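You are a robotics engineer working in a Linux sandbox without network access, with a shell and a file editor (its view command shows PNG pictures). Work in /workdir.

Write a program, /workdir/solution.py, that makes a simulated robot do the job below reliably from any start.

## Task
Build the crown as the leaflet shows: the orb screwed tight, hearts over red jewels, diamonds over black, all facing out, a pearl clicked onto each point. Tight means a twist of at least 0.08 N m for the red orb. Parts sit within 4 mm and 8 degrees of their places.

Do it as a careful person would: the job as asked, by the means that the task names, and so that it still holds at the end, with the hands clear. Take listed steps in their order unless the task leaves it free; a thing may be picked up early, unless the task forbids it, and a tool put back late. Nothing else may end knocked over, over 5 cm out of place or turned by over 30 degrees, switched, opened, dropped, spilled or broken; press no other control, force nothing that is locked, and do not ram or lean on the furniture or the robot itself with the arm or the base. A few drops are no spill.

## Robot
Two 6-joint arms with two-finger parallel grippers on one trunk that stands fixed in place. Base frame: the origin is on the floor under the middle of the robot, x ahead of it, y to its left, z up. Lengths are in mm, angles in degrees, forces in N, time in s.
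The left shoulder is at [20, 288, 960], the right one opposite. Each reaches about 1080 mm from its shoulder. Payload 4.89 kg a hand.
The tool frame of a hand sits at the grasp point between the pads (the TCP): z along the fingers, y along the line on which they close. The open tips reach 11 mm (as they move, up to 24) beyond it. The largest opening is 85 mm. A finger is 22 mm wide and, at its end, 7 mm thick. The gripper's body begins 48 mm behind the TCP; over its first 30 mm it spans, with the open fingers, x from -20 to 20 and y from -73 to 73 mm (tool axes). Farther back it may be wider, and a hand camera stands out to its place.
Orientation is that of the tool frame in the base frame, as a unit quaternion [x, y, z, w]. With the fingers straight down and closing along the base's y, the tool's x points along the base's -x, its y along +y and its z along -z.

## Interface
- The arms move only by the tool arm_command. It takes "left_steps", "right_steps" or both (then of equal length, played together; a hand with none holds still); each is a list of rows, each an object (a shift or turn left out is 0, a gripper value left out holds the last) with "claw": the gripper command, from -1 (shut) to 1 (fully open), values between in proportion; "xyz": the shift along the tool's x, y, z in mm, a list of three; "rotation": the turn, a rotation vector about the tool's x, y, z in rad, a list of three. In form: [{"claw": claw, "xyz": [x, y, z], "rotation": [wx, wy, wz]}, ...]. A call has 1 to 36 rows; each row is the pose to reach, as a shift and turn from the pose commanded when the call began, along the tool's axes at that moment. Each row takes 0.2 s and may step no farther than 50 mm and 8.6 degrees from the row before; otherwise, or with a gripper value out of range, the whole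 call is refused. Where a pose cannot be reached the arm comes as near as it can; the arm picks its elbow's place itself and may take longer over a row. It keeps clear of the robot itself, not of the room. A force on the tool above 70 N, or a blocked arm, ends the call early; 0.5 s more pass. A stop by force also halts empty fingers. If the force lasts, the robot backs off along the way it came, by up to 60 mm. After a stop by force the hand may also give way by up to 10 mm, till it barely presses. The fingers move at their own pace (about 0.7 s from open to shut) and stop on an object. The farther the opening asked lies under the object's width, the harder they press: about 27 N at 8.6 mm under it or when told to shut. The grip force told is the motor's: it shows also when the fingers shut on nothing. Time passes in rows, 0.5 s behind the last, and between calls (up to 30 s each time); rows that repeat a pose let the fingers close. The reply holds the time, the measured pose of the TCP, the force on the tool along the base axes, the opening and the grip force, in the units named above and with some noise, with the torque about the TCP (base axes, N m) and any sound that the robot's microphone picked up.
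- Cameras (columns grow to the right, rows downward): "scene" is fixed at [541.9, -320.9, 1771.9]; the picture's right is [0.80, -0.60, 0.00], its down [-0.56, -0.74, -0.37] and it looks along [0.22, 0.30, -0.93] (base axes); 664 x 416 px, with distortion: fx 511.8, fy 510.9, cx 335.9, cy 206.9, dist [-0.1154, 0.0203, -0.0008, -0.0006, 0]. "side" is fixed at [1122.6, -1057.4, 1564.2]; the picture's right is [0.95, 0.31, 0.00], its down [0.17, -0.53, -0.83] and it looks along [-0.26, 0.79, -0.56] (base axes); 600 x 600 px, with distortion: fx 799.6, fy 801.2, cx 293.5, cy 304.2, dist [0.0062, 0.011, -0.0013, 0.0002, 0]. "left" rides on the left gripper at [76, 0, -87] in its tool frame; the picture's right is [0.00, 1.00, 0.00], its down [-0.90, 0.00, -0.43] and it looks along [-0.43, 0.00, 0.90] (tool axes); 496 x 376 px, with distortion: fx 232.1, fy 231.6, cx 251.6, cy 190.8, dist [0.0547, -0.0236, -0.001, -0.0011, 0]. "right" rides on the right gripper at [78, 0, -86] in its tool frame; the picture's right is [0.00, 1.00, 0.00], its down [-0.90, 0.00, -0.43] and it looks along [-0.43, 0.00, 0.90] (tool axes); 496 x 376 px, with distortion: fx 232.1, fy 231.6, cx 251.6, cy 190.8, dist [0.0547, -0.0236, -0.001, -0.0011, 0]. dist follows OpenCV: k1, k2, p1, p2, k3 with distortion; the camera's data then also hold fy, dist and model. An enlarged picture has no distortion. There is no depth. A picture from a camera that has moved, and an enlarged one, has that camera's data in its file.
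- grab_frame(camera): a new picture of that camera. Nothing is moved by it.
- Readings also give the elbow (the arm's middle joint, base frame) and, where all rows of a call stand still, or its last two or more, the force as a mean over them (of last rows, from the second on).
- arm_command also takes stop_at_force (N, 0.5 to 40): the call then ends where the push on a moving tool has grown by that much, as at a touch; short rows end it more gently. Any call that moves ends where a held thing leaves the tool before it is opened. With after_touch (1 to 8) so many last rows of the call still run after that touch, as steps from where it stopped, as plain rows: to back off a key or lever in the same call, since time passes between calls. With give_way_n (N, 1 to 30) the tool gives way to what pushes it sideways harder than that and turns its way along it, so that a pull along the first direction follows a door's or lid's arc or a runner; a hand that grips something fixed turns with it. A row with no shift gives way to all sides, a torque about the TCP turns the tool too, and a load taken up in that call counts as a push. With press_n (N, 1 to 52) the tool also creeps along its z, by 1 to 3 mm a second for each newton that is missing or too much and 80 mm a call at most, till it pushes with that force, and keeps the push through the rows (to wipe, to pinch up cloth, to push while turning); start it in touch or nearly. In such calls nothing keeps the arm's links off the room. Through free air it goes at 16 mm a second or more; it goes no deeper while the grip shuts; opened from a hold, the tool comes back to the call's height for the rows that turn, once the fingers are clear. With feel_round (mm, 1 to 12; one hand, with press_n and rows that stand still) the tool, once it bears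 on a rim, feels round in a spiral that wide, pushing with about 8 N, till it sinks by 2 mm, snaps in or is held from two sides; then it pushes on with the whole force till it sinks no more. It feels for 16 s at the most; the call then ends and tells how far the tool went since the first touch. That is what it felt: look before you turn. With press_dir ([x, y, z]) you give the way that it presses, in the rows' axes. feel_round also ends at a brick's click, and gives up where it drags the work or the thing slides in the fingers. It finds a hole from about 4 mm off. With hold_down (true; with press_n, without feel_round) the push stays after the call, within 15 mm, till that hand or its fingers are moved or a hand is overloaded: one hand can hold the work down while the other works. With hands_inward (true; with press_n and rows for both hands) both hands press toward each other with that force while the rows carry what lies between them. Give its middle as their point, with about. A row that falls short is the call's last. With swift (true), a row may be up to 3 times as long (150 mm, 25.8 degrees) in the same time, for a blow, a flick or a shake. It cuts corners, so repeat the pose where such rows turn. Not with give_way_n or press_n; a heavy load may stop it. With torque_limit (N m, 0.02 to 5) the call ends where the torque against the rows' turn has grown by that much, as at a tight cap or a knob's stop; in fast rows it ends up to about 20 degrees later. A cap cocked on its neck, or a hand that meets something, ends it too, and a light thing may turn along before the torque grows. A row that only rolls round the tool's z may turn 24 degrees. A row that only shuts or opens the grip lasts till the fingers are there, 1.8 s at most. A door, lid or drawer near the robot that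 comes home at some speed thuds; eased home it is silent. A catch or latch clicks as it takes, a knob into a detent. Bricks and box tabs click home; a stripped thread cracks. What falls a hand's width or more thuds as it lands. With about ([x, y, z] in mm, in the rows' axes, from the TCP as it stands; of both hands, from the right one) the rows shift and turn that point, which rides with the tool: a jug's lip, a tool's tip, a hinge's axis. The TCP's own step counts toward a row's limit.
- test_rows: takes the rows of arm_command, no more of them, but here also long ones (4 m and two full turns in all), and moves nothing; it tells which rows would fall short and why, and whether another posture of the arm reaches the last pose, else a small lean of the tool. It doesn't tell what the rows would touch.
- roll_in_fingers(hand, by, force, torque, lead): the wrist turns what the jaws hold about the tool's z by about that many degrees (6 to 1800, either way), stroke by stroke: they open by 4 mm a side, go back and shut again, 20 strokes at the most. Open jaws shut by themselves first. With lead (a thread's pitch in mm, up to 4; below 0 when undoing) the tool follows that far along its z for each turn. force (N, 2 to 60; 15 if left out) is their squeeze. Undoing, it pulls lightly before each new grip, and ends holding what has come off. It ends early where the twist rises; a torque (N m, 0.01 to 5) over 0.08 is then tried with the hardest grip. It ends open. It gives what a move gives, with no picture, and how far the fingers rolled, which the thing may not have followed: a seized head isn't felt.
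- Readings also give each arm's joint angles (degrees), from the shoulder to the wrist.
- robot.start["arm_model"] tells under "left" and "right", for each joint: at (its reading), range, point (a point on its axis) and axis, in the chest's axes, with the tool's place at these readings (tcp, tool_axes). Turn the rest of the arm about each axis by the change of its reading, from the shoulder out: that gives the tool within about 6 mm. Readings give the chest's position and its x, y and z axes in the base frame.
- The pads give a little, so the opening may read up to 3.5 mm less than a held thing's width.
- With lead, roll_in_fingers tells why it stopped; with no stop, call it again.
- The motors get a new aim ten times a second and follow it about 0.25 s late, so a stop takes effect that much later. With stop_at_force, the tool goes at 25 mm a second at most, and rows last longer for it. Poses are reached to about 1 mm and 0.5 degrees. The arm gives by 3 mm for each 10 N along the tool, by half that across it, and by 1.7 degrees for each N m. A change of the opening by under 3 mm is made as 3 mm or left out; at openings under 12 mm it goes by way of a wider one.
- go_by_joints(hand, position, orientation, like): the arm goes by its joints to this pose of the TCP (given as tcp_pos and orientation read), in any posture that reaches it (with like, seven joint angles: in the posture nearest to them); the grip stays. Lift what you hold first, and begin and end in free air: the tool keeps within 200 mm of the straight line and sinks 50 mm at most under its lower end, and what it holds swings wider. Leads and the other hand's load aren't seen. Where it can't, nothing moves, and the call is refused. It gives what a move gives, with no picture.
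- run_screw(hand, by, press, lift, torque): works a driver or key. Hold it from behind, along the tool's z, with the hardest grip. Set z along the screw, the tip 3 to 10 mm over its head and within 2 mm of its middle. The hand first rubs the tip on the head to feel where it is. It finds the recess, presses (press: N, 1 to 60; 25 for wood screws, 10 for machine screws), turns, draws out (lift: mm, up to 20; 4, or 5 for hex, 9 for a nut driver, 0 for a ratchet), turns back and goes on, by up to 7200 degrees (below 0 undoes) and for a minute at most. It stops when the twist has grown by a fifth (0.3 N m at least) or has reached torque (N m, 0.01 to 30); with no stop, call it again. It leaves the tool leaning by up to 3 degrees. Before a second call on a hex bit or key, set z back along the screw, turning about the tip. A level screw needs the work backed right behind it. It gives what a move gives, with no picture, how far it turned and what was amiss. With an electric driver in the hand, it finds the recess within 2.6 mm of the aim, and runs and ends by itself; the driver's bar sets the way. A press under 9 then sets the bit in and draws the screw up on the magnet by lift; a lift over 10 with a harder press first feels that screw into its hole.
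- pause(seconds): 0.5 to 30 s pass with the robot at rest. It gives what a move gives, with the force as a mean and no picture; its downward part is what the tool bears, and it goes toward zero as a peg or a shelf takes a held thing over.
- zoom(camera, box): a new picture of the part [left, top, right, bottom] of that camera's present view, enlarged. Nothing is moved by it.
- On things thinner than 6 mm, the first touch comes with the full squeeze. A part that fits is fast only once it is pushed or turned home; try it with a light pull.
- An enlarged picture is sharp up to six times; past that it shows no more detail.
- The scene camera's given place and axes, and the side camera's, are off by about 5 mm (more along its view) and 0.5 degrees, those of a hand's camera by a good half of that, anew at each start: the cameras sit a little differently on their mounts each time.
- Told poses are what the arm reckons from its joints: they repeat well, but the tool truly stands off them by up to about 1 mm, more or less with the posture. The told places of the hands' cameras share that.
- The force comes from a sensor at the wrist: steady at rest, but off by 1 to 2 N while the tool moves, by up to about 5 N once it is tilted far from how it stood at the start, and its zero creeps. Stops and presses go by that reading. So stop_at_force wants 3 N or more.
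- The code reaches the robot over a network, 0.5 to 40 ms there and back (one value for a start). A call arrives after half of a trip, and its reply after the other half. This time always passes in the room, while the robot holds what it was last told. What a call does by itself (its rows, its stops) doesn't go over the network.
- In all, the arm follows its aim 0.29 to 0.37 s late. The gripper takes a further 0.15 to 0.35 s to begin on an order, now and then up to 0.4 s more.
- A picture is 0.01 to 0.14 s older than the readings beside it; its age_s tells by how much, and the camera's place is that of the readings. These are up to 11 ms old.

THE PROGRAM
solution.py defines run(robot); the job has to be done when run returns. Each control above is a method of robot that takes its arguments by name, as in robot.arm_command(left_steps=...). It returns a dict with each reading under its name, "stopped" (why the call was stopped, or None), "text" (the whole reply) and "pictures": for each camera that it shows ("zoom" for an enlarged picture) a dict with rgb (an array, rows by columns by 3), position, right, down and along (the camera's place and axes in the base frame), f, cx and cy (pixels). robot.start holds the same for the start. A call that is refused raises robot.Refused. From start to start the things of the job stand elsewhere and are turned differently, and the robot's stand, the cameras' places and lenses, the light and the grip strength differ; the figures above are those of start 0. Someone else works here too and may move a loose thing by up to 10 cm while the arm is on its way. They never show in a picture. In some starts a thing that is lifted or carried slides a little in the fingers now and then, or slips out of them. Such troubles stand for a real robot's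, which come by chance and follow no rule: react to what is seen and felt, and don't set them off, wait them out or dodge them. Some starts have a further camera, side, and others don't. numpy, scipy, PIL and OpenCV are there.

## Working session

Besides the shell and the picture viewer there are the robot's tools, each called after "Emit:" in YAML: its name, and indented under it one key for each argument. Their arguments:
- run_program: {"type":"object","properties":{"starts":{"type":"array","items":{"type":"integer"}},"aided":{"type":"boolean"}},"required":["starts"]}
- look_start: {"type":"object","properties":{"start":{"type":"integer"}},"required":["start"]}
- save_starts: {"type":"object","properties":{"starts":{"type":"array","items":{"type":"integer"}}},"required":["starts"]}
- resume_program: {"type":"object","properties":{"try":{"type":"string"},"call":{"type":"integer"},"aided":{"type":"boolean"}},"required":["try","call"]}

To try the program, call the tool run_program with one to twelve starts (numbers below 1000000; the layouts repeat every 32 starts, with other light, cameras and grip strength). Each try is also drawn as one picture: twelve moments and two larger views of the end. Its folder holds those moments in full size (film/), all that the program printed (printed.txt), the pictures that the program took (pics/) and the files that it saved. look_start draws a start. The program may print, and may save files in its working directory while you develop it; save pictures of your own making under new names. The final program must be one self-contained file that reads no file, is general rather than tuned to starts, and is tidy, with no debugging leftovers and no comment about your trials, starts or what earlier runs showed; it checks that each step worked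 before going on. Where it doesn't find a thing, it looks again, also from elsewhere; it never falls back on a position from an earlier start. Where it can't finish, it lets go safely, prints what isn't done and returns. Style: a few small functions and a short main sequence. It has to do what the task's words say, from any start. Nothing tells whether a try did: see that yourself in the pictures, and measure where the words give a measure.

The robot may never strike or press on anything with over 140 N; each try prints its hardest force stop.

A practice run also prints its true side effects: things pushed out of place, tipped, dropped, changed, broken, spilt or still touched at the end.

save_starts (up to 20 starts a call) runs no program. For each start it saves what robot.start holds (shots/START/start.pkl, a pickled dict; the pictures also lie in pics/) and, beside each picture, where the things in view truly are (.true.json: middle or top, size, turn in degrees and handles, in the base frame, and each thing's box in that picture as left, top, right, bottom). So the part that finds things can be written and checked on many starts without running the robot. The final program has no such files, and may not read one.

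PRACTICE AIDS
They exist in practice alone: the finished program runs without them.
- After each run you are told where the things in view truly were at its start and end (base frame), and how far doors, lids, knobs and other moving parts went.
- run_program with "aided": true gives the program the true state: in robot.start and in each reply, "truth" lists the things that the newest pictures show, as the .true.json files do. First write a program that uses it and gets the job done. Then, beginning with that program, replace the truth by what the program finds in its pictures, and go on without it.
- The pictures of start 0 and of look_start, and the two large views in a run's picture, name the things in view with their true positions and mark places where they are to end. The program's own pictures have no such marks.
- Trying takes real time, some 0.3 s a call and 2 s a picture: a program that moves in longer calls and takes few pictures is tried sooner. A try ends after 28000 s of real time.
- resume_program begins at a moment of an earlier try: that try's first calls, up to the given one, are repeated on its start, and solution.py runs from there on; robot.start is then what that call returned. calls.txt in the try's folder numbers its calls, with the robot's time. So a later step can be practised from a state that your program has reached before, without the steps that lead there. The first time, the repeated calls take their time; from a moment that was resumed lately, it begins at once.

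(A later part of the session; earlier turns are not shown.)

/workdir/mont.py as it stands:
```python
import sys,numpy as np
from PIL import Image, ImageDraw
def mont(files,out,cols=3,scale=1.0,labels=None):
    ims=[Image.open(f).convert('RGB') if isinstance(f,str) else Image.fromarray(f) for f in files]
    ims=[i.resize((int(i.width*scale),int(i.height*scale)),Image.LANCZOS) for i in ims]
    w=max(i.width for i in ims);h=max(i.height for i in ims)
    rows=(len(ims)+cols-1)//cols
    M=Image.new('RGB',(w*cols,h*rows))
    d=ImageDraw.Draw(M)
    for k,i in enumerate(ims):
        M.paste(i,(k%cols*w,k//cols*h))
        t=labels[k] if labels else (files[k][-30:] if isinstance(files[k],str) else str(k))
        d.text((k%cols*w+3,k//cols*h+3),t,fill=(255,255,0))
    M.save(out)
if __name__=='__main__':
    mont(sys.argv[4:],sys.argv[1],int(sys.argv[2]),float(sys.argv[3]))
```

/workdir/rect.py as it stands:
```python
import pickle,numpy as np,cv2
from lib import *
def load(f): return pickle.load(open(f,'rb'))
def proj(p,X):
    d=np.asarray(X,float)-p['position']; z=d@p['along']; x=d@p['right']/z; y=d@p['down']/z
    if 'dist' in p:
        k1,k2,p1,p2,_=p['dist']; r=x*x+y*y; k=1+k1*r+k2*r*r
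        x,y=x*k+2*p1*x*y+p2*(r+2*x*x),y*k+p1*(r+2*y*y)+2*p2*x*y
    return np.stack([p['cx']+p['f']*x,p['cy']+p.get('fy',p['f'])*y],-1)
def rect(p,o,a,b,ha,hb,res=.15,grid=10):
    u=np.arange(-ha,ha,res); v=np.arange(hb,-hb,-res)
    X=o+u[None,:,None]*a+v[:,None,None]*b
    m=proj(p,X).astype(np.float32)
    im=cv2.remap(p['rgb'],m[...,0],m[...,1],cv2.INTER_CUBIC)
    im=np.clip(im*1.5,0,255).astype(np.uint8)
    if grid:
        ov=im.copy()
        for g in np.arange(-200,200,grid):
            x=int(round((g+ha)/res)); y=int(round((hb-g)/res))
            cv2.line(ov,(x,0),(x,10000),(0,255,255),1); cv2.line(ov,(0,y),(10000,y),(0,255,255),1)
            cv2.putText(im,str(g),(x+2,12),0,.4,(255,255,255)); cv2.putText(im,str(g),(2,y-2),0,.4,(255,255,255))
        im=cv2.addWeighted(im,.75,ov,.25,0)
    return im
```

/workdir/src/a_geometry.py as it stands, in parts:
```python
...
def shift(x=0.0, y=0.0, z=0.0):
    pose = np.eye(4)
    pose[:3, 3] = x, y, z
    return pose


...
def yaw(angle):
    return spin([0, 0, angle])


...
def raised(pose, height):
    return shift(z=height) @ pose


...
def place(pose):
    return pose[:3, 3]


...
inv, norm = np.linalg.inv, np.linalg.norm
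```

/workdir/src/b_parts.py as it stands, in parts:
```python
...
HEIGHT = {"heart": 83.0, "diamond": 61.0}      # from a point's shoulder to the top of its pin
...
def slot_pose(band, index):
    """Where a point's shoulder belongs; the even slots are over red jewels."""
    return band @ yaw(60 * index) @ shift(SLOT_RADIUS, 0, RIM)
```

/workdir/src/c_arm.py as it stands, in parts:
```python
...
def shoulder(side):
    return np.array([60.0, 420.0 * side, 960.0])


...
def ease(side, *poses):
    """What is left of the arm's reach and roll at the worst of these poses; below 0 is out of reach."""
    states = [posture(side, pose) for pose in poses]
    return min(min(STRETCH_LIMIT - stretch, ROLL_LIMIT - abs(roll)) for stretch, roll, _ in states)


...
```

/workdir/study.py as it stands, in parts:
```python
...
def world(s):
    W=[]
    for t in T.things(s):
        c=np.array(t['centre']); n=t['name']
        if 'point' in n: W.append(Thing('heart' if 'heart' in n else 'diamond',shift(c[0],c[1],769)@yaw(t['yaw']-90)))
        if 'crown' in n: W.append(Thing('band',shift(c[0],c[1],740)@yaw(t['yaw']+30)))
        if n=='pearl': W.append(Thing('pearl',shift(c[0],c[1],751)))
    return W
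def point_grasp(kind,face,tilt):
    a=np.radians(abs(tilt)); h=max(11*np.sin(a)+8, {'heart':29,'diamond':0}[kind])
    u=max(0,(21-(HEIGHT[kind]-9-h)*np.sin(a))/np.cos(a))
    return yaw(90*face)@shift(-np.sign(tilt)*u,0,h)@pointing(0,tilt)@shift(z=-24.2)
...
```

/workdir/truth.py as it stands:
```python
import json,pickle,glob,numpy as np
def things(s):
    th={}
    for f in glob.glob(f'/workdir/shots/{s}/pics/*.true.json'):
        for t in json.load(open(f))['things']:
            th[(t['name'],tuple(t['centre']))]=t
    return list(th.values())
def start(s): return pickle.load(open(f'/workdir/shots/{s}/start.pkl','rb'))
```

View /workdir/start0/pics/000_scene.png

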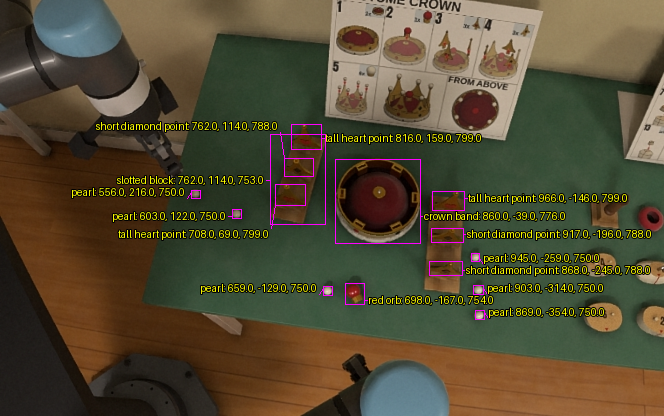

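```bash
cd /workdir && ls runs/* | head -120; cat e3.py e4.py e5.py e6.py e7.py; cat shots/0/pics/000_scene.true.json | head -60
```

```text
runs/003_start0:
calls.txt
film
film.png
pics
printed.txt
solution.py

runs/004_start0:
calls.txt
film
film.png
pics
printed.txt
solution.py
z_blk.png
z_blk2.png
z_crown.png
z_crown2.png
z_leaf.png
z_leaf2.png
z_orb.png

runs/005_start3:
calls.txt
f0.pkl
f0.png
f20.pkl
f20.png
f40.pkl
f40.png
f85.pkl
f85.png
film
film.png
fz0.pkl
fz0.png
fz20.pkl
fz20.png
fz40.pkl
fz40.png
fz85.pkl
fz85.png
g0.pkl
g0.png
g1.pkl
g1.png
g1z.pkl
g1z.png
g2z.pkl
g2z.png
pics
printed.txt
solution.py

runs/006_start3:
c0.pkl
c0.png
c1.pkl
c1.png
c2.pkl
c2.png
c3.pkl
c3.png
calls.txt
d0.pkl
d0.png
d1.pkl
d1.png
film
film.png
h0.pkl
h0.png
h1.pkl
h1.png
k0.pkl
k0.png
k1.pkl
k1.png
k2.pkl
k2.png
pics
printed.txt
solution.py

runs/007_start25:
calls.txt
film
film.png
o0.pkl
o0.png
o1.pkl
o1.png
o2.pkl
o2.png
o3.pkl
o3.png
o4.pkl
o4.png
o5.pkl
o5.png
o6.pkl
o6.png
o7.pkl
o7.png
o8.pkl
o8.png
o90.pkl
o90.png
o91.pkl
o91.png
o92.pkl
o92.png
pics
printed.txt
solution.py

runs/008_start25:
calls.txt
film
def run(robot):
    L,R=Hand(robot,'left'),Hand(robot,'right')
    t=truth(robot.start,'orb')[0]; az=t['yaw']; c=V(*t['centre'])-4*hd(az); c[2]=755
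    cr=V(*truth(robot.start,'crown')[0]['centre'])
    L.travel(V(450,450,1100),DOWN)
    A=att(az+180,-50)
    g=c-14*A[:,2]
    R.travel(g+V(0,0,150),A,claw=.1)
    R.move(g-40*A[:,2],A); zoomat(robot,R,c,30,'o0')
    R.move(g,A,step=10); R.move(g,A)
    R.grip(0); zoomat(robot,R,c,30,'o1')
    R.move(g+V(0,0,100),A)
    B=att(az+180,33); B=att(20,33)
    c=V(640,-150,763); g=c-14*B[:,2]
    R.travel(g+V(0,0,100),B); tell(zoomat(robot,R,R.p+14*R.R[:,2],30,'o2'),'orb')
    R.move(g+V(0,0,8),B)
    R.move(g-V(0,0,5),B,step=1,stop_at_force=3)
    R.grip(45); R.move(R.p+V(0,0,60),B)
    tell(zoomat(robot,R,c,30,'o3'),'orb')
    p=snap(robot,'scene','o4'); tell(p,'orb'); c=V(*truth(p,'orb')[0]['centre']); c[2]=763
    A=att(20,0); g=c+V(0,0,10)
    R.move(g+V(0,0,50),A); R.move(g,A,step=15); R.move(g,A); R.grip(0)
    R.move(g+V(0,0,130),A)
    g=V(cr[0],cr[1],813+23+10)
    R.travel(g+V(0,0,60),A); R.move(g+V(0,0,25),A); R.move(g+V(0,0,25),A)
    L.travel(*campose(V(cr[0],cr[1],815),230,-80,25))
    tell(zoomat(robot,R,V(cr[0],cr[1],820),30,'o5'),'orb')
    R.move(g+V(0,0,4),A); R.move(g+V(0,0,4),A)
    zoomat(robot,L,V(cr[0],cr[1],820),30,'o6')
    R.move(g-V(0,0,10),A,step=1,stop_at_force=4)
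    zoomat(robot,L,V(cr[0],cr[1],820),30,'o7')
    R.move(R.p,hold=10,press_n=8,feel_round=3)
    zoomat(robot,L,V(cr[0],cr[1],820),30,'o8')
    for i in range(3):
        R.call('roll_in_fingers',hand='right',by=720,lead=1,torque=.15)
        p=zoomat(robot,L,V(cr[0],cr[1],820),30,'o9%d'%i); tell(p,'orb'); tell(p,'crown')
def run(robot):
    L,R=Hand(robot,'left'),Hand(robot,'right')
    R.grip(0); R.move(R.p,hold=3)
    R.move(R.p,hold=8,press_n=15)
    R.move(R.p,R.R@rz(-100),press_n=15,dang=10); R.move(R.p,hold=3)
    R.grip(42); R.move(R.p,R.R@rz(-100)); R.grip(0)
    for k in range(3):
        R.move(R.p,hold=3)
        r=R.move(R.p,R.R@rz(170),dang=4,press_n=15,torque_limit=.15)
        R.move(R.p,hold=3)
        if r['stopped']: break
        R.grip(42); R.move(R.p,R.R@rz(-170)); R.grip(0)
    p=snap(robot,'scene','s0'); tell(p,'orb'); tell(p,'crown')
    for k in range(10):
        R.move(R.p,R.R@rz(4),dang=2,press_n=20,hold=4)
    p=snap(robot,'scene','s0'); tell(p,'orb'); tell(p,'crown')
def pgrasp(o,a,side,tilt,u,h):
    R=att(a+side*90,tilt)
    return o+h*UP-np.sign(tilt)*u*hd(a+side*90)-24*R[:,2],R
def run(robot):
    L,R=Hand(robot,'left'),Hand(robot,'right')
    cr=V(791,-36,785)
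    for H,O,o,a,slot,side,tilt,u,h,top,pearl in ((L,R,V(735,193,769),-179,90,-1,30,0,33,83,V(721,286,751)),(R,L,V(725,-249,769),-157,270,1,25,5,13,61,V(636,-389,751))):
        n=H.n[0]
        O.travel(V(450,450 if O is L else -450,1100),DOWN)
        g,A=pgrasp(o,a,side,tilt,u,h)
        H.travel(g+V(0,0,120),A,claw=-.55); H.move(g-30*A[:,2],A); zoomat(robot,H,o+30*UP,50,n+'0')
        H.move(g,A,step=10); H.grip(0); zoomat(robot,H,o+30*UP,50,n+'1')
        H.move(g+V(0,0,30),step=10);H.move(g+V(0,0,150)); tell(zoomat(robot,H,H.p+24*H.R[:,2],50,n+'2'),'point')
        s=cr+78.5*hd(slot)
        g,A=pgrasp(s,slot,side,tilt,u,h)
        H.travel(g+V(0,0,140),A); H.move(g+V(0,0,26),A)
        O.travel(*campose(s+V(0,0,30),230,slot+(30 if H is L else -30),35)); 
        tell(zoomat(robot,O,s+V(0,0,40),70,n+'3'),'point'); zoomat(robot,H,s,40,n+'4')
        H.move(g-V(0,0,6),A,step=2,stop_at_force=4); tell(zoomat(robot,O,s+V(0,0,40),70,n+'5'),'point')
        for k in range(4): H.move(H.cp-V(0,0,1),hold=2)
        H.grip(18); H.move(H.cp-40*A[:,2]); H.move(H.cp+V(0,0,100)); p=zoomat(robot,O,s+V(0,0,40),70,n+'6'); tell(p,'point'); tell(p,'crown')
        t=min(truth(p,'point'),key=lambda t:np.linalg.norm(V(*t['centre'])-s)); pin=V(*t['centre'][:2],t['foot_top_z'][1]); print(pin)
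        A=att(-20 if H is L else 20,15); g=pearl-18*A[:,2]
        H.travel(g+V(0,0,180),A,claw=-.2); H.move(g+V(0,0,10),A); H.move(g,A,step=5); H.grip(0); zoomat(robot,H,pearl,25,n+'7')
        H.move(g+V(0,0,180)); g=pin+V(0,0,11)-18*A[:,2]
        H.travel(g+V(0,0,50),A); H.move(g+V(0,0,10),A); tell(zoomat(robot,H,pin+V(0,0,10),25,n+'8'),'pearl')
        zoomat(robot,O,pin+V(0,0,5),25,n+'9')
        H.move(g-V(0,0,8),A,step=1,stop_at_force=4)
        for k in range(8): H.move(H.cp-V(0,0,1),hold=2)
        H.grip(30); H.move(H.cp+V(0,0,60)); p=zoomat(robot,O,pin,25,n+'a'); tell(p,'pearl'); tell(p,'point')
def run(robot):
    L,R=Hand(robot,'left'),Hand(robot,'right')
    pin=V(791,42,871); H=L;O=R
    H.move(H.cp-V(0,0,11),step=2)
    for k in range(14):
        r=H.move(H.cp-V(0,0,1.5),hold=2)
        if 'click' in r['text']: print(r['text'][-300:]); print(r.keys())
        if H.F[2]>25: break
    p=zoomat(robot,O,pin,25,'a');  tell(p,'pearl')
    for k in range(7):
        r=H.move(H.cp+V(0,0,2.5),hold=2)
    H.move(H.cp+V(0,0,20),step=5)
    p=zoomat(robot,O,pin+V(0,0,20),60,'b');  print([(t['name'],t['centre'],t['tilt']) for t in p['truth'] if t['centre'][2]>800 or 'crown' in t['name']])
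import time
def run(robot):
    t0=time.time()
    R=Hand(robot,'right'); rng=np.random.default_rng(0); A=att(20,15); g=V(780,-80,950)
    R.travel(g,A,v=False)
    def go(mode):
        d=rng.normal(size=3); d*=30/np.linalg.norm(d)
        R.move(g+d,A,v=False)
        if mode=='fast': R.move(g,A,v=False)
        if mode=='hold': R.move(g,A,v=False,hold=4)
        if mode=='ease': R.send([(g+d*k,A) for k in (.5,.2,.08,.03,.01,0)],v=False)
        if mode=='desc': R.move(g+V(0,0,12),A,v=False); R.move(g,A,step=1.5,v=False)
        if mode=='dith': R.send([(g+d*.3,A)]+[(g+V(1,1,1)*k,A) for k in (2,-1.6,1.3,-1,.8,-.6,.4,-.2,0)],v=False)
        if mode=='corr':
            R.move(g,A,v=False,hold=1); es=[R.p-g]
            for k in range(4):
                R.move(R.cp+(g-R.p)*.7,A,v=False); es.append(R.p-g)
            print('   ',np.round(np.linalg.norm(es,axis=1),1))
        if mode=='corrdesc':
            R.move(g+V(0,0,10),A,v=False); R.move(g+V(0,0,4),A,v=False,step=2); e=g-R.p; e[2]=0
            R.move(g+.6*e,A,step=1,v=False)
        return R.p-g
    for mode in('fast','hold','ease','desc','dith','corr','corrdesc'):
        e=np.array([go(mode) for k in range(10)])
        print(mode,np.round(e.mean(0),2),np.round(e.std(0),2),np.round(np.abs(e).max(0),2))
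    print(time.time()-t0)
{"time_s": 0.0, "things": [{"name": "crown band", "centre": [860.0, -39.0, 776.0], "size": [182.0, 182.0, 73.0], "yaw": 49.0, "tilt": 0, "foot_top_z": [740.0, 813.0], "box": [335, 159, 420, 243]}, {"name": "tall heart point", "centre": [708.0, 69.0, 799.0], "size": [66.0, 11.0, 105.0], "yaw": -50.0, "tilt": 0, "foot_top_z": [747.0, 852.0], "box": [275, 184, 305, 205]}, {"name": "short diamond point", "centre": [868.0, -245.0, 788.0], "size": [66.0, 11.0, 83.0], "yaw": -45.0, "tilt": 0, "foot_top_z": [747.0, 830.0], "box": [429, 261, 462, 275]}, {"name": "tall heart point", "centre": [816.0, 159.0, 799.0], "size": [66.0, 11.0, 105.0], "yaw": -50.0, "tilt": 0, "foot_top_z": [747.0, 852.0], "box": [291, 124, 321, 149]}, {"name": "short diamond point", "centre": [762.0, 114.0, 788.0], "size": [66.0, 11.0, 83.0], "yaw": -50.0, "tilt": 0, "foot_top_z": [747.0, 830.0], "box": [284, 158, 313, 176]}, {"name": "tall heart point", "centre": [966.0, -146.0, 799.0], "size": [66.0, 11.0, 105.0], "yaw": -45.0, "tilt": 0, "foot_top_z": [747.0, 852.0], "box": [432, 191, 464, 210]}, {"name": "short diamond point", "centre": [917.0, -196.0, 788.0], "size": [66.0, 11.0, 83.0], "yaw": -45.0, "tilt": 0, "foot_top_z": [747.0, 830.0], "box": [431, 228, 463, 242]}, {"name": "pearl", "centre": [556.0, 216.0, 750.0], "size": [18.0, 18.0, 20.0], "yaw": -114.0, "tilt": 0, "foot_top_z": [740.0, 760.0], "box": [191, 190, 200, 198]}, {"name": "pearl", "centre": [903.0, -314.0, 750.0], "size": [18.0, 18.0, 20.0], "yaw": 83.0, "tilt": 0, "foot_top_z": [740.0, 760.0], "box": [473, 285, 483, 294]}, {"name": "pearl", "centre": [603.0, 122.0, 750.0], "size": [18.0, 18.0, 20.0], "yaw": -49.0, "tilt": 0, "foot_top_z": [740.0, 760.0], "box": [232, 209, 241, 218]}, {"name": "pearl", "centre":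 [945.0, -259.0, 750.0], "size": [18.0, 18.0, 20.0], "yaw": -121.0, "tilt": 0, "foot_top_z": [740.0, 760.0], "box": [471, 253, 479, 261]}, {"name": "pearl", "centre": [659.0, -129.0, 750.0], "size": [18.0, 18.0, 20.0], "yaw": -48.0, "tilt": 0, "foot_top_z": [740.0, 760.0], "box": [323, 286, 332, 295]}, {"name": "pearl", "centre": [869.0, -354.0, 750.0], "size": [18.0, 18.0, 20.0], "yaw": 3.0, "tilt": 0, "foot_top_z": [740.0, 760.0], "box": [475, 310, 484, 319]}, {"name": "red orb", "centre": [698.0, -167.0, 754.0], "size": [30.0, 30.0, 38.0], "yaw": -100.0, "tilt": 83, "foot_top_z": [737.0, 772.0], "box": [345, 283, 364, 304]}, {"name": "slotted block", "centre": [762.0, 114.0, 753.0], "size": [72.0, 210.0, 27.0], "yaw": -50.0, "tilt": 0, "foot_top_z": [740.0, 767.0], "box": [270, 134, 325, 224]}]}
```

```bash
cd /workdir && python3 mont.py v/a.png 4 0.75 $(for s in 1 2 3 5 7 9 11 14 15 19 23 30; do echo shots/$s/pics/000_scene.png; done)
```

```text
(no output)
```

View /workdir/v/a.png

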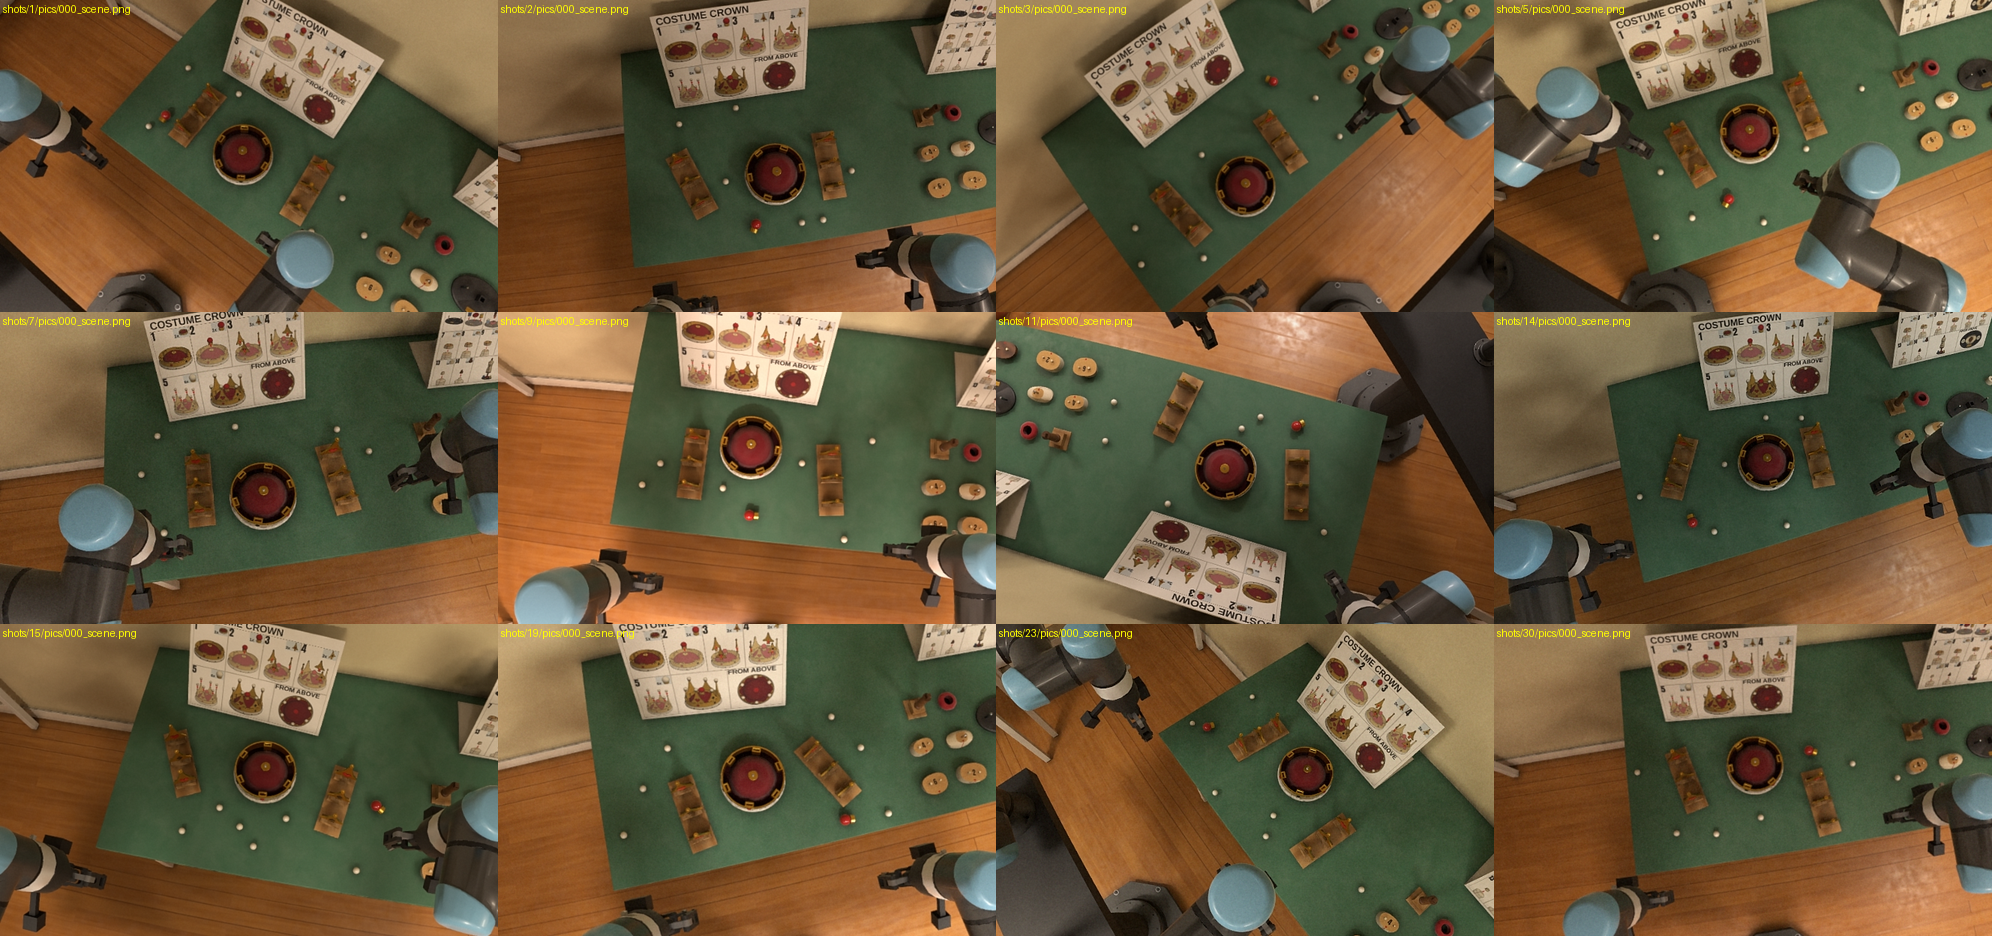

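```bash
cd /workdir && ls runs/010*/ && python3 mont.py v/a.png 4 0.62 runs/006_start3/{h1,d1,c0,c1}.png runs/010*/{l0,l1,l2,l4,r0,r1,r2,l7,l8,l9}.png runs/005_start3/{f20,fz20}.png; python3 -c "
from rect import *
for f in ['runs/006_start3/h1','runs/005_start3/fz20','runs/005_start3/f20']:
    p=load(f+'.pkl'); print({k:(v.shape if k=='rgb' else v) for k,v in p.items() if k!='truth'})
"
```

```text
calls.txt
film
film.png
l0.pkl
l0.png
l1.pkl
l1.png
l2.pkl
l2.png
l3.pkl
l3.png
l4.pkl
l4.png
l5.pkl
l5.png
l6.pkl
l6.png
l7.pkl
l7.png
l8.pkl
l8.png
l9.pkl
l9.png
la.pkl
la.png
pics
printed.txt
r0.pkl
r0.png
r1.pkl
r1.png
r2.pkl
r2.png
solution.py
{'position': array([565.1, 189.2, 905.7]), 'right': array([-0.0699,  0.9976, -0.001 ]), 'down': array([0.494 , 0.0355, 0.8687]), 'along': array([ 0.8667,  0.0603, -0.4952]), 'f': 651.1, 'cx': 250.6, 'cy': 189.5, 'age_s': 0.114, 'rgb': (375, 496, 3), 'tcp': array([676.9, 197.9, 877.7]), 'R': array([[-8.19147682e-01, -6.88953599e-02,  5.69429982e-01],
       [-5.69437977e-02,  9.97623678e-01,  3.87866166e-02],
       [-5.70749051e-01, -6.53538602e-04, -8.21124286e-01]]), 'w': 85.2}
{'position': array([ 623.7, -298.8, 1086.1]), 'right': array([-2.e-04,  1.e+00,  1.e-04]), 'down': array([9.016e-01, 2.000e-04, 4.325e-01]), 'along': array([ 4.325e-01,  1.000e-04, -9.016e-01]), 'f': 477.5, 'cx': 249.0, 'cy': 1.6, 'age_s': 0.13, 'rgb': (375, 496, 3), 'tcp': array([ 700.1, -299.3, 1000. ]), 'R': array([[-0.999998,  0.      ,  0.002   ],
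       [ 0.      ,  1.      ,  0.      ],
       [-0.002   ,  0.      , -0.999998]]), 'w': 20.4}
{'position': array([ 623.7, -298.8, 1086.1]), 'right': array([-2.e-04,  1.e+00,  1.e-04]), 'down': array([9.016e-01, 1.000e-04, 4.325e-01]), 'along': array([ 4.325e-01,  1.000e-04, -9.016e-01]), 'f': 232.1, 'cx': 251.6, 'cy': 190.8, 'fy': 231.6, 'dist': array([ 0.0547, -0.0236, -0.001 , -0.0011,  0.    ]), 'model': 'radial', 'age_s': 0.12, 'rgb': (376, 496, 3), 'tcp': array([ 700.1, -299.3, 1000. ]), 'R': array([[-0.999998,  0.      ,  0.002   ],
       [ 0.      ,  1.      ,  0.      ],
       [-0.002   ,  0.      , -0.999998]]), 'w': 20.4}
```

View /workdir/v/a.png

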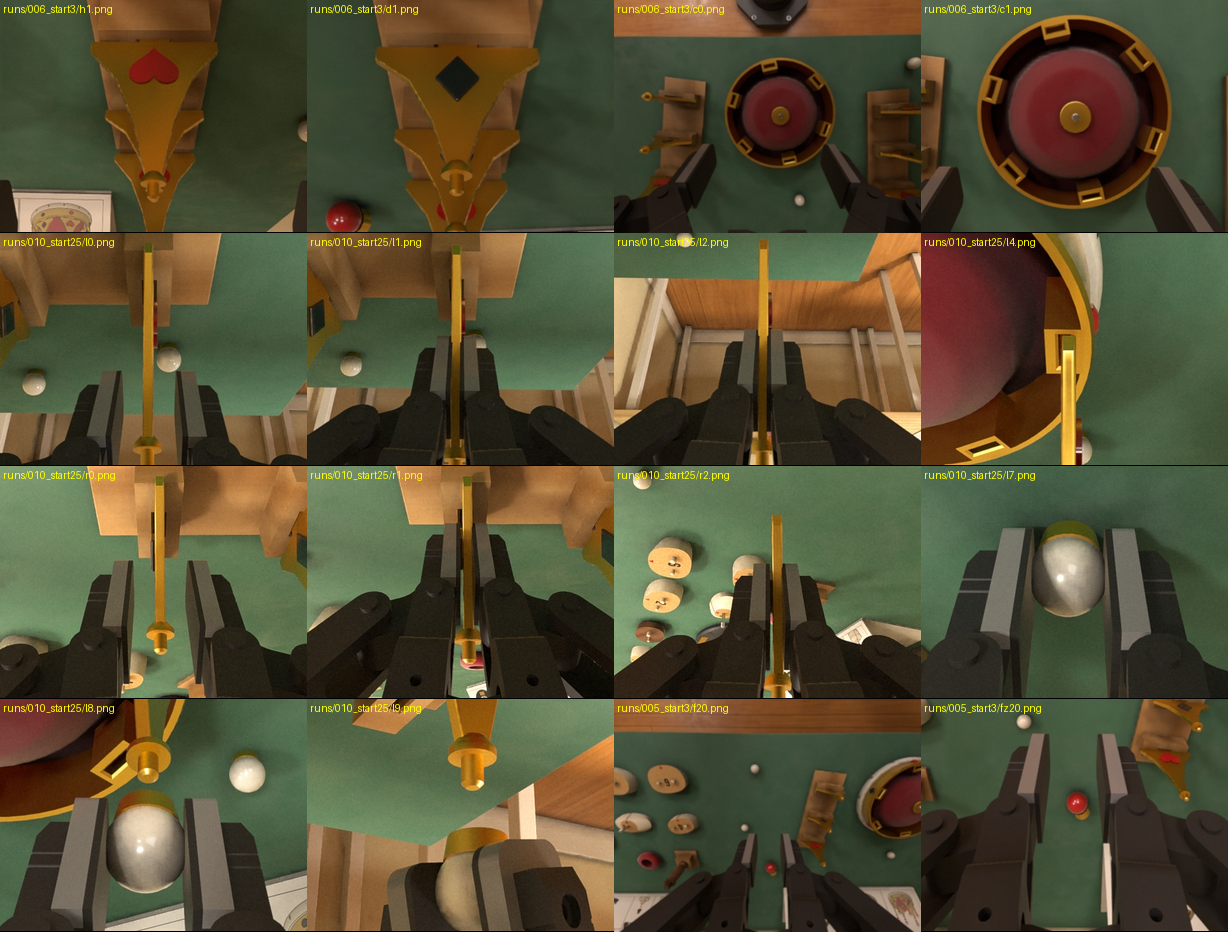

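```bash
cd /workdir && cat > study2.py <<'E'
from study import *
import itertools
def options(t,band,tilts):
    out={}
    for face in(1,-1):
        for tilt in tilts[t.kind]:
            G=point_grasp(t.kind,face,tilt); P=t.pose@G
            for sd in (1,-1):
                e=ease(sd,P,raised(P,30))
                if e<0: continue
                for i in range(0 if t.kind=='heart' else 1,6,2):
                    Q=slot_pose(band,i)@G
                    out[i]=max(out.get(i,-999),min(e,ease(sd,Q,raised(Q,35))))
    return out
def best(W,band,tilts):
    r=[]
    for kind,sl in(('heart',(0,2,4)),('diamond',(1,3,5))):
        O=[options(t,band,tilts) for t in W if t.kind==kind]
        r.append(max(min(o.get(i,-999) for o,i in zip(O,p)) for p in itertools.permutations(sl)))
    return min(r)
up={'heart':(-50,-40,-30),'diamond':(-25,-20)}
both={'heart':(-50,-40,-30,30,40),'diamond':(-25,-20,20,25)}
if __name__=='__main__':
  for s in range(32):
    W=world(s); b=[t for t in W if t.kind=='band'][0].pose
    c=place(b); d=[round(norm(c[:2]-shoulder(sd)[:2])) for sd in(1,-1)]
    row=[]
    for pull in(0,45,90):
        bb=shift(-pull)@b
        row.append((round(best(W,bb,up)),round(best(W,bb,both)),sum(best(W,bb@yaw(a),up)>0 for a in range(0,120,15))))
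    print(s,len([t for t in W if t.kind in HEIGHT]),c[:2],d,row)
E
python3 study2.py
```

```text
0 6 [860. -39.] [922, 886] [(13, 15, np.int64(4)), (14, 22, np.int64(7)), (22, 33, np.int64(8))]
1 6 [796. -54.] [875, 822] [(12, 54, np.int64(8)), (20, 54, np.int64(8)), (40, 66, np.int64(8))]
2 6 [809. -77.] [899, 824] [(11, 27, np.int64(7)), (13, 27, np.int64(8)), (14, 27, np.int64(8))]
3 6 [734.   4.] [792, 796] [(35, 71, np.int64(8)), (37, 75, np.int64(8)), (58, 74, np.int64(8))]
4 6 [857. -76.] [939, 868] [(10, 36, np.int64(3)), (12, 36, np.int64(3)), (13, 36, np.int64(5))]
5 6 [769. -62.] [857, 794] [(5, 22, np.int64(8)), (22, 22, np.int64(8)), (22, 22, np.int64(8))]
6 6 [868.  30.] [897, 925] [(-15, -15, np.int64(3)), (14, 27, np.int64(4)), (36, 47, np.int64(8))]
7 6 [783. -73.] [875, 802] [(22, 55, np.int64(8)), (23, 58, np.int64(8)), (45, 59, np.int64(8))]
8 6 [819.  54.] [843, 895] [(3, 56, np.int64(6)), (5, 56, np.int64(8)), (11, 59, np.int64(8))]
9 6 [913. 133.] [900, 1017] [(-27, -27, np.int64(0)), (3, 11, np.int64(3)), (18, 32, np.int64(6))]
10 6 [793.  13.] [838, 851] [(14, 59, np.int64(7)), (42, 62, np.int64(8)), (45, 61, np.int64(8))]
11 6 [778. -95.] [884, 788] [(21, 40, np.int64(8)), (21, 40, np.int64(8)), (34, 40, np.int64(8))]
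12 6 [763.  83.] [780, 864] [(7, 60, np.int64(7)), (8, 60, np.int64(8)), (37, 60, np.int64(8))]
13 6 [865.  13.] [902, 914] [(11, 11, np.int64(6)), (21, 44, np.int64(8)), (30, 47, np.int64(8))]
14 6 [ 850. -140.] [968, 838] [(-2, -1, np.int64(2)), (-3, -2, np.int64(6)), (1, 6, np.int64(7))]
15 6 [898. -64.] [968, 910] [(-63, -63, np.int64(0)), (-29, -29, np.int64(0)), (4, 4, np.int64(3))]
16 6 [848. -95.] [941, 852] [(1, 43, np.int64(7)), (26, 61, np.int64(8)), (37, 61, np.int64(8))]
17 6 [901. -23.] [951, 930] [(-12, -12, np.int64(3)), (12, 32, np.int64(7)), (12, 54, np.int64(8))]
18 6 [788.  50.] [817, 867] [(41, 66, np.int64(8)), (46, 66, np.int64(8)), (48, 66, np.int64(8))]
19 6 [866.  32.] [895, 924] [(12, 15, np.int64(6)), (13, 41, np.int64(8)), (23, 41, np.int64(8))]
20 6 [838. -50.] [909, 862] [(-79, -79, np.int64(3)), (-45, -45, np.int64(6)), (-12, -12, np.int64(7))]
21 6 [808.  64.] [828, 891] [(16, 50, np.int64(6)), (17, 50, np.int64(8)), (19, 53, np.int64(8))]
22 6 [839.  17.] [877, 893] [(13, 19, np.int64(8)), (14, 19, np.int64(8)), (17, 23, np.int64(8))]
23 6 [905. -17.] [951, 936] [(8, 10, np.int64(2)), (9, 22, np.int64(6)), (10, 22, np.int64(8))]
24 6 [783.  25.] [824, 849] [(19, 31, np.int64(8)), (28, 63, np.int64(8)), (37, 75, np.int64(8))]
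25 6 [791. -36.] [862, 826] [(12, 60, np.int64(8)), (14, 61, np.int64(8)), (26, 76, np.int64(8))]
26 6 [895.  -8.] [938, 931] [(6, 37, np.int64(2)), (7, 62, np.int64(3)), (8, 62, np.int64(6))]
27 6 [821. -24.] [881, 858] [(13, 25, np.int64(4)), (19, 25, np.int64(6)), (25, 58, np.int64(8))]
28 6 [923. -73.] [994, 930] [(-13, -13, np.int64(1)), (19, 21, np.int64(2)), (20, 37, np.int64(3))]
29 6 [ 838. -114.] [944, 836] [(12, 49, np.int64(7)), (14, 49, np.int64(8)), (21, 49, np.int64(8))]
30 6 [882.   6.] [920, 926] [(5, 25, np.int64(5)), (7, 25, np.int64(8)), (8, 25, np.int64(8))]
31 6 [876.  81.] [884, 958] [(-4, 14, np.int64(1)), (6, 18, np.int64(6)), (7, 18, np.int64(7))]
```

```bash
cd /workdir && cat > st3.py <<'E'
import truth as T, numpy as np, cv2
from rect import proj
np.set_printoptions(linewidth=200,suppress=True)
def col(p,X,r=1):
    u,v=np.round(proj(p,X)).astype(int); 
    if not(2<u<p['rgb'].shape[1]-2 and 2<v<p['rgb'].shape[0]-2): return np.full(3,np.nan)
    return np.median(p['rgb'][v-r:v+r+1,u-r:u+r+1].reshape(-1,3),0)
def green(rgb):
    x=rgb.reshape(-1,3).astype(float); m=(x[:,1]>1.1*x[:,0])&(x[:,1]>1.05*x[:,2])&(x[:,1]>30)
    return np.median(x[m],0).astype(int) if m.sum()>500 else None
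for s in range(32):
    S=T.start(s); p=S['pictures']['scene']; th=T.things(s)
    b=[t for t in th if 'crown' in t['name']][0]; c=np.array(b['centre'])
    f=lambda a:np.nan_to_num(a).astype(int)
    print(s,f(p['position']),round(p['f']),'side' in S['pictures'],'G',green(p['rgb']),green(S['pictures']['left']['rgb']),green(S['pictures']['right']['rgb']),
      'velvet',f(col(p,c+[30,0,22])),'pearl',f(np.nanmedian([col(p,np.array(t['centre'])) for t in th if t['name']=='pearl'],0)),
      'orb',[f(col(p,np.array(t['centre']))).tolist() for t in th if 'orb' in t['name']],'blk',[f(col(p,np.array(t['centre'])+35*np.array([-np.sin(np.radians(t['yaw'])),np.cos(np.radians(t['yaw'])),0])+[0,0,-6])).tolist() for t in th if 'slotted' in t['name']][:1])
E
python3 st3.py
```

```text
0 [ 541 -320 1771] 512 True G [55 75 53] [53 66 45] [63 77 51] velvet [63 17 15] pearl [115 111  92] orb [[122, 31, 21]] blk [[78, 54, 19]]
1 [ 572 -249 1805] 482 True G [55 69 46] [65 83 57] [68 87 59] velvet [74 20 18] pearl [51 63 41] orb [[82, 43, 13]] blk [[97, 61, 25]]
2 [ 635   29 1735] 445 True G [52 65 44] [53 69 47] [68 87 59] velvet [75 24 21] pearl [167 147 122] orb [[141, 41, 31]] blk [[92, 62, 33]]
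3 [ 570  136 1789] 462 True G [52 66 44] [63 79 54] [56 72 52] velvet [74 25 21] pearl [170 152 124] orb [[133, 29, 21]] blk [[89, 60, 31]]
4 [ 751   98 1798] 434 True G [53 67 45] [48 61 38] [58 77 52] velvet [74 24 22] pearl [126 116  91] orb [[106, 25, 20]] blk [[70, 41, 17]]
5 [ 467 -197 1784] 466 True G [73 95 64] [68 90 64] [71 91 62] velvet [101  34  30] pearl [192 167 131] orb [[168, 36, 28]] blk [[93, 60, 27]]
6 [ 541 -131 1836] 474 True G [45 59 40] [53 69 47] [57 73 50] velvet [64 18 16] pearl [171 154 130] orb [[110, 26, 21]] blk [[78, 51, 21]]
7 [ 476   -1 1711] 493 True G [53 68 46] [50 66 46] [56 74 53] velvet [69 22 18] pearl [171 150 123] orb [[53, 39, 29]] blk [[90, 57, 29]]
8 [ 467  -11 1776] 512 True G [68 84 56] [48 63 43] [48 66 46] velvet [86 25 22] pearl [126 106  79] orb [[176, 51, 42]] blk [[95, 59, 30]]
9 [ 665  108 1775] 474 True G [73 88 60] [47 60 41] [53 71 49] velvet [116  42  38] pearl [205 180 149] orb [[237, 85, 76]] blk [[90, 54, 24]]
10 [ 480  170 1735] 512 True G [51 65 41] [52 68 45] [49 67 45] velvet [70 23  9] pearl [52 59 38] orb [[124, 80, 20]] blk [[102, 65, 12]]
11 [ 737   -7 1852] 498 True G [67 85 61] [46 60 42] [77 93 64] velvet [75 27 24] pearl [64 78 59] orb [[98, 27, 17]] blk [[115, 81, 51]]
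12 [ 702   27 1808] 446 True G [58 75 54] [52 69 48] [59 78 56] velvet [84 29 28] pearl [70 71 50] orb [[96, 36, 23]] blk [[82, 55, 30]]
13 [ 592  126 1814] 497 True G [46 59 39] [50 64 42] [51 67 45] velvet [65 19 15] pearl [113  96  71] orb [[105, 22, 15]] blk [[86, 57, 29]]
14 [ 536   17 1754] 443 True G [46 63 45] [53 68 45] [52 68 46] velvet [65 27 23] pearl [114 106  84] orb [[84, 21, 14]] blk [[76, 54, 30]]
15 [ 501  -96 1790] 508 True G [58 75 49] [47 63 41] [55 71 47] velvet [74 21 18] pearl [222 195 161] orb [[139, 41, 24]] blk [[104, 68, 26]]
16 [ 508 -137 1840] 460 True G [49 64 45] [52 69 48] [56 72 50] velvet [64 22 18] pearl [42 58 40] orb [[91, 53, 41]] blk [[68, 41, 7]]
17 [ 585  150 1722] 465 True G [69 86 59] [55 69 47] [59 72 48] velvet [91 29 24] pearl [215 184 147] orb [[139, 32, 21]] blk [[92, 57, 28]]
18 [ 373   84 1911] 512 True G [50 70 48] [48 62 38] [52 69 45] velvet [73 29 25] pearl [149 137 109] orb [[111, 29, 23]] blk [[71, 48, 22]]
19 [ 658   88 1801] 512 True G [63 81 55] [66 85 62] [63 81 58] velvet [92 30 26] pearl [155 140 110] orb [[170, 39, 28]] blk [[111, 75, 39]]
20 [ 669 -275 1808] 446 True G [62 78 52] [70 90 61] [65 83 56] velvet [84 23 20] pearl [201 179 146] orb [[189, 59, 53]] blk [[78, 48, 21]]
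21 [ 451  -22 1785] 454 True G [52 65 44] [66 87 62] [53 70 48] velvet [79 28 22] pearl [57 61 41] orb [[152, 61, 55]] blk [[112, 66, 14]]
22 [ 471   56 1788] 444 True G [50 66 45] [55 70 45] [64 77 49] velvet [65 20 15] pearl [54 59 40] orb [[122, 40, 34]] blk [[74, 48, 23]]
23 [ 512 -247 1791] 448 True G [58 77 51] [69 89 58] [ 78 103  71] velvet [76 25 21] pearl [60 80 54] orb [[101, 36, 24]] blk []
24 [ 419 -104 1754] 498 True G [53 73 52] [60 77 52] [52 67 45] velvet [79 31 26] pearl [ 96 103  81] orb [[165, 44, 41]] blk [[99, 68, 17]]
25 [ 443   71 1745] 512 True G [59 77 52] [65 88 62] [71 93 64] velvet [83 28 24] pearl [55 61 43] orb [[174, 47, 40]] blk [[82, 52, 25]]
26 [ 598  -21 1879] 512 True G [56 73 50] [59 78 53] [62 80 53] velvet [73 25 22] pearl [50 64 43] orb [[122, 47, 35]] blk [[78, 52, 25]]
27 [ 569 -279 1771] 453 True G [52 66 44] [66 82 55] [46 60 41] velvet [69 24 19] pearl [138 121  94] orb [[84, 29, 17]] blk [[88, 57, 26]]
28 [ 622  102 1749] 447 True G [60 75 49] [61 81 56] [64 85 57] velvet [72 31 12] pearl [55 70 46] orb [[39, 41, 26]] blk [[70, 40, 12]]
29 [ 522   23 1842] 512 True G [58 74 50] [47 62 42] [63 81 54] velvet [77 21 17] pearl [196 176 146] orb [[145, 41, 33]] blk [[82, 52, 24]]
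30 [ 607   69 1840] 469 True G [56 70 47] [51 65 42] [66 78 51] velvet [73 22 18] pearl [132 110  82] orb [[131, 32, 23]] blk [[95, 63, 33]]
31 [ 605  170 1749] 388 True G [54 69 46] [49 64 43] [52 68 45] velvet [73 26 21] pearl [114 100  72] orb [[78, 21, 7]] blk [[83, 53, 27]]
```

```bash
cd /workdir && cat > st4.py <<'E'
import numpy as np, cv2, sys
from PIL import Image
from mont import mont
fs=['runs/006_start3/h1','runs/006_start3/c1','runs/010_start25/l0','runs/010_start25/l8','runs/007_start25/o0','runs/007_start25/o5']
out=[]
for f in fs:
    im=np.array(Image.open(f+'.png')).astype(np.float32); im=cv2.GaussianBlur(im,(0,0),1)
    R,G,B=im.transpose(2,0,1)+4
    a=G/R; b=B/G
    out+= [im.astype(np.uint8), cv2.applyColorMap(np.clip(a/1.5*255,0,255).astype(np.uint8),cv2.COLORMAP_TURBO)[...,::-1].copy(), cv2.applyColorMap(np.clip(b/1.5*255,0,255).astype(np.uint8),cv2.COLORMAP_TURBO)[...,::-1].copy()]
bar=cv2.applyColorMap(np.tile(np.linspace(0,255,496).astype(np.uint8),(30,1)),cv2.COLORMAP_TURBO)[...,::-1].copy()
for k in range(0,15,2): cv2.putText(bar,'%.1f'%(k/10),(int(k/15*496),20),0,.6,(255,255,255),2)
out[1][:30]=bar
mont(out,'v/a.png',6,.6)
E
python3 st4.py
```

```text
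(no output)
```

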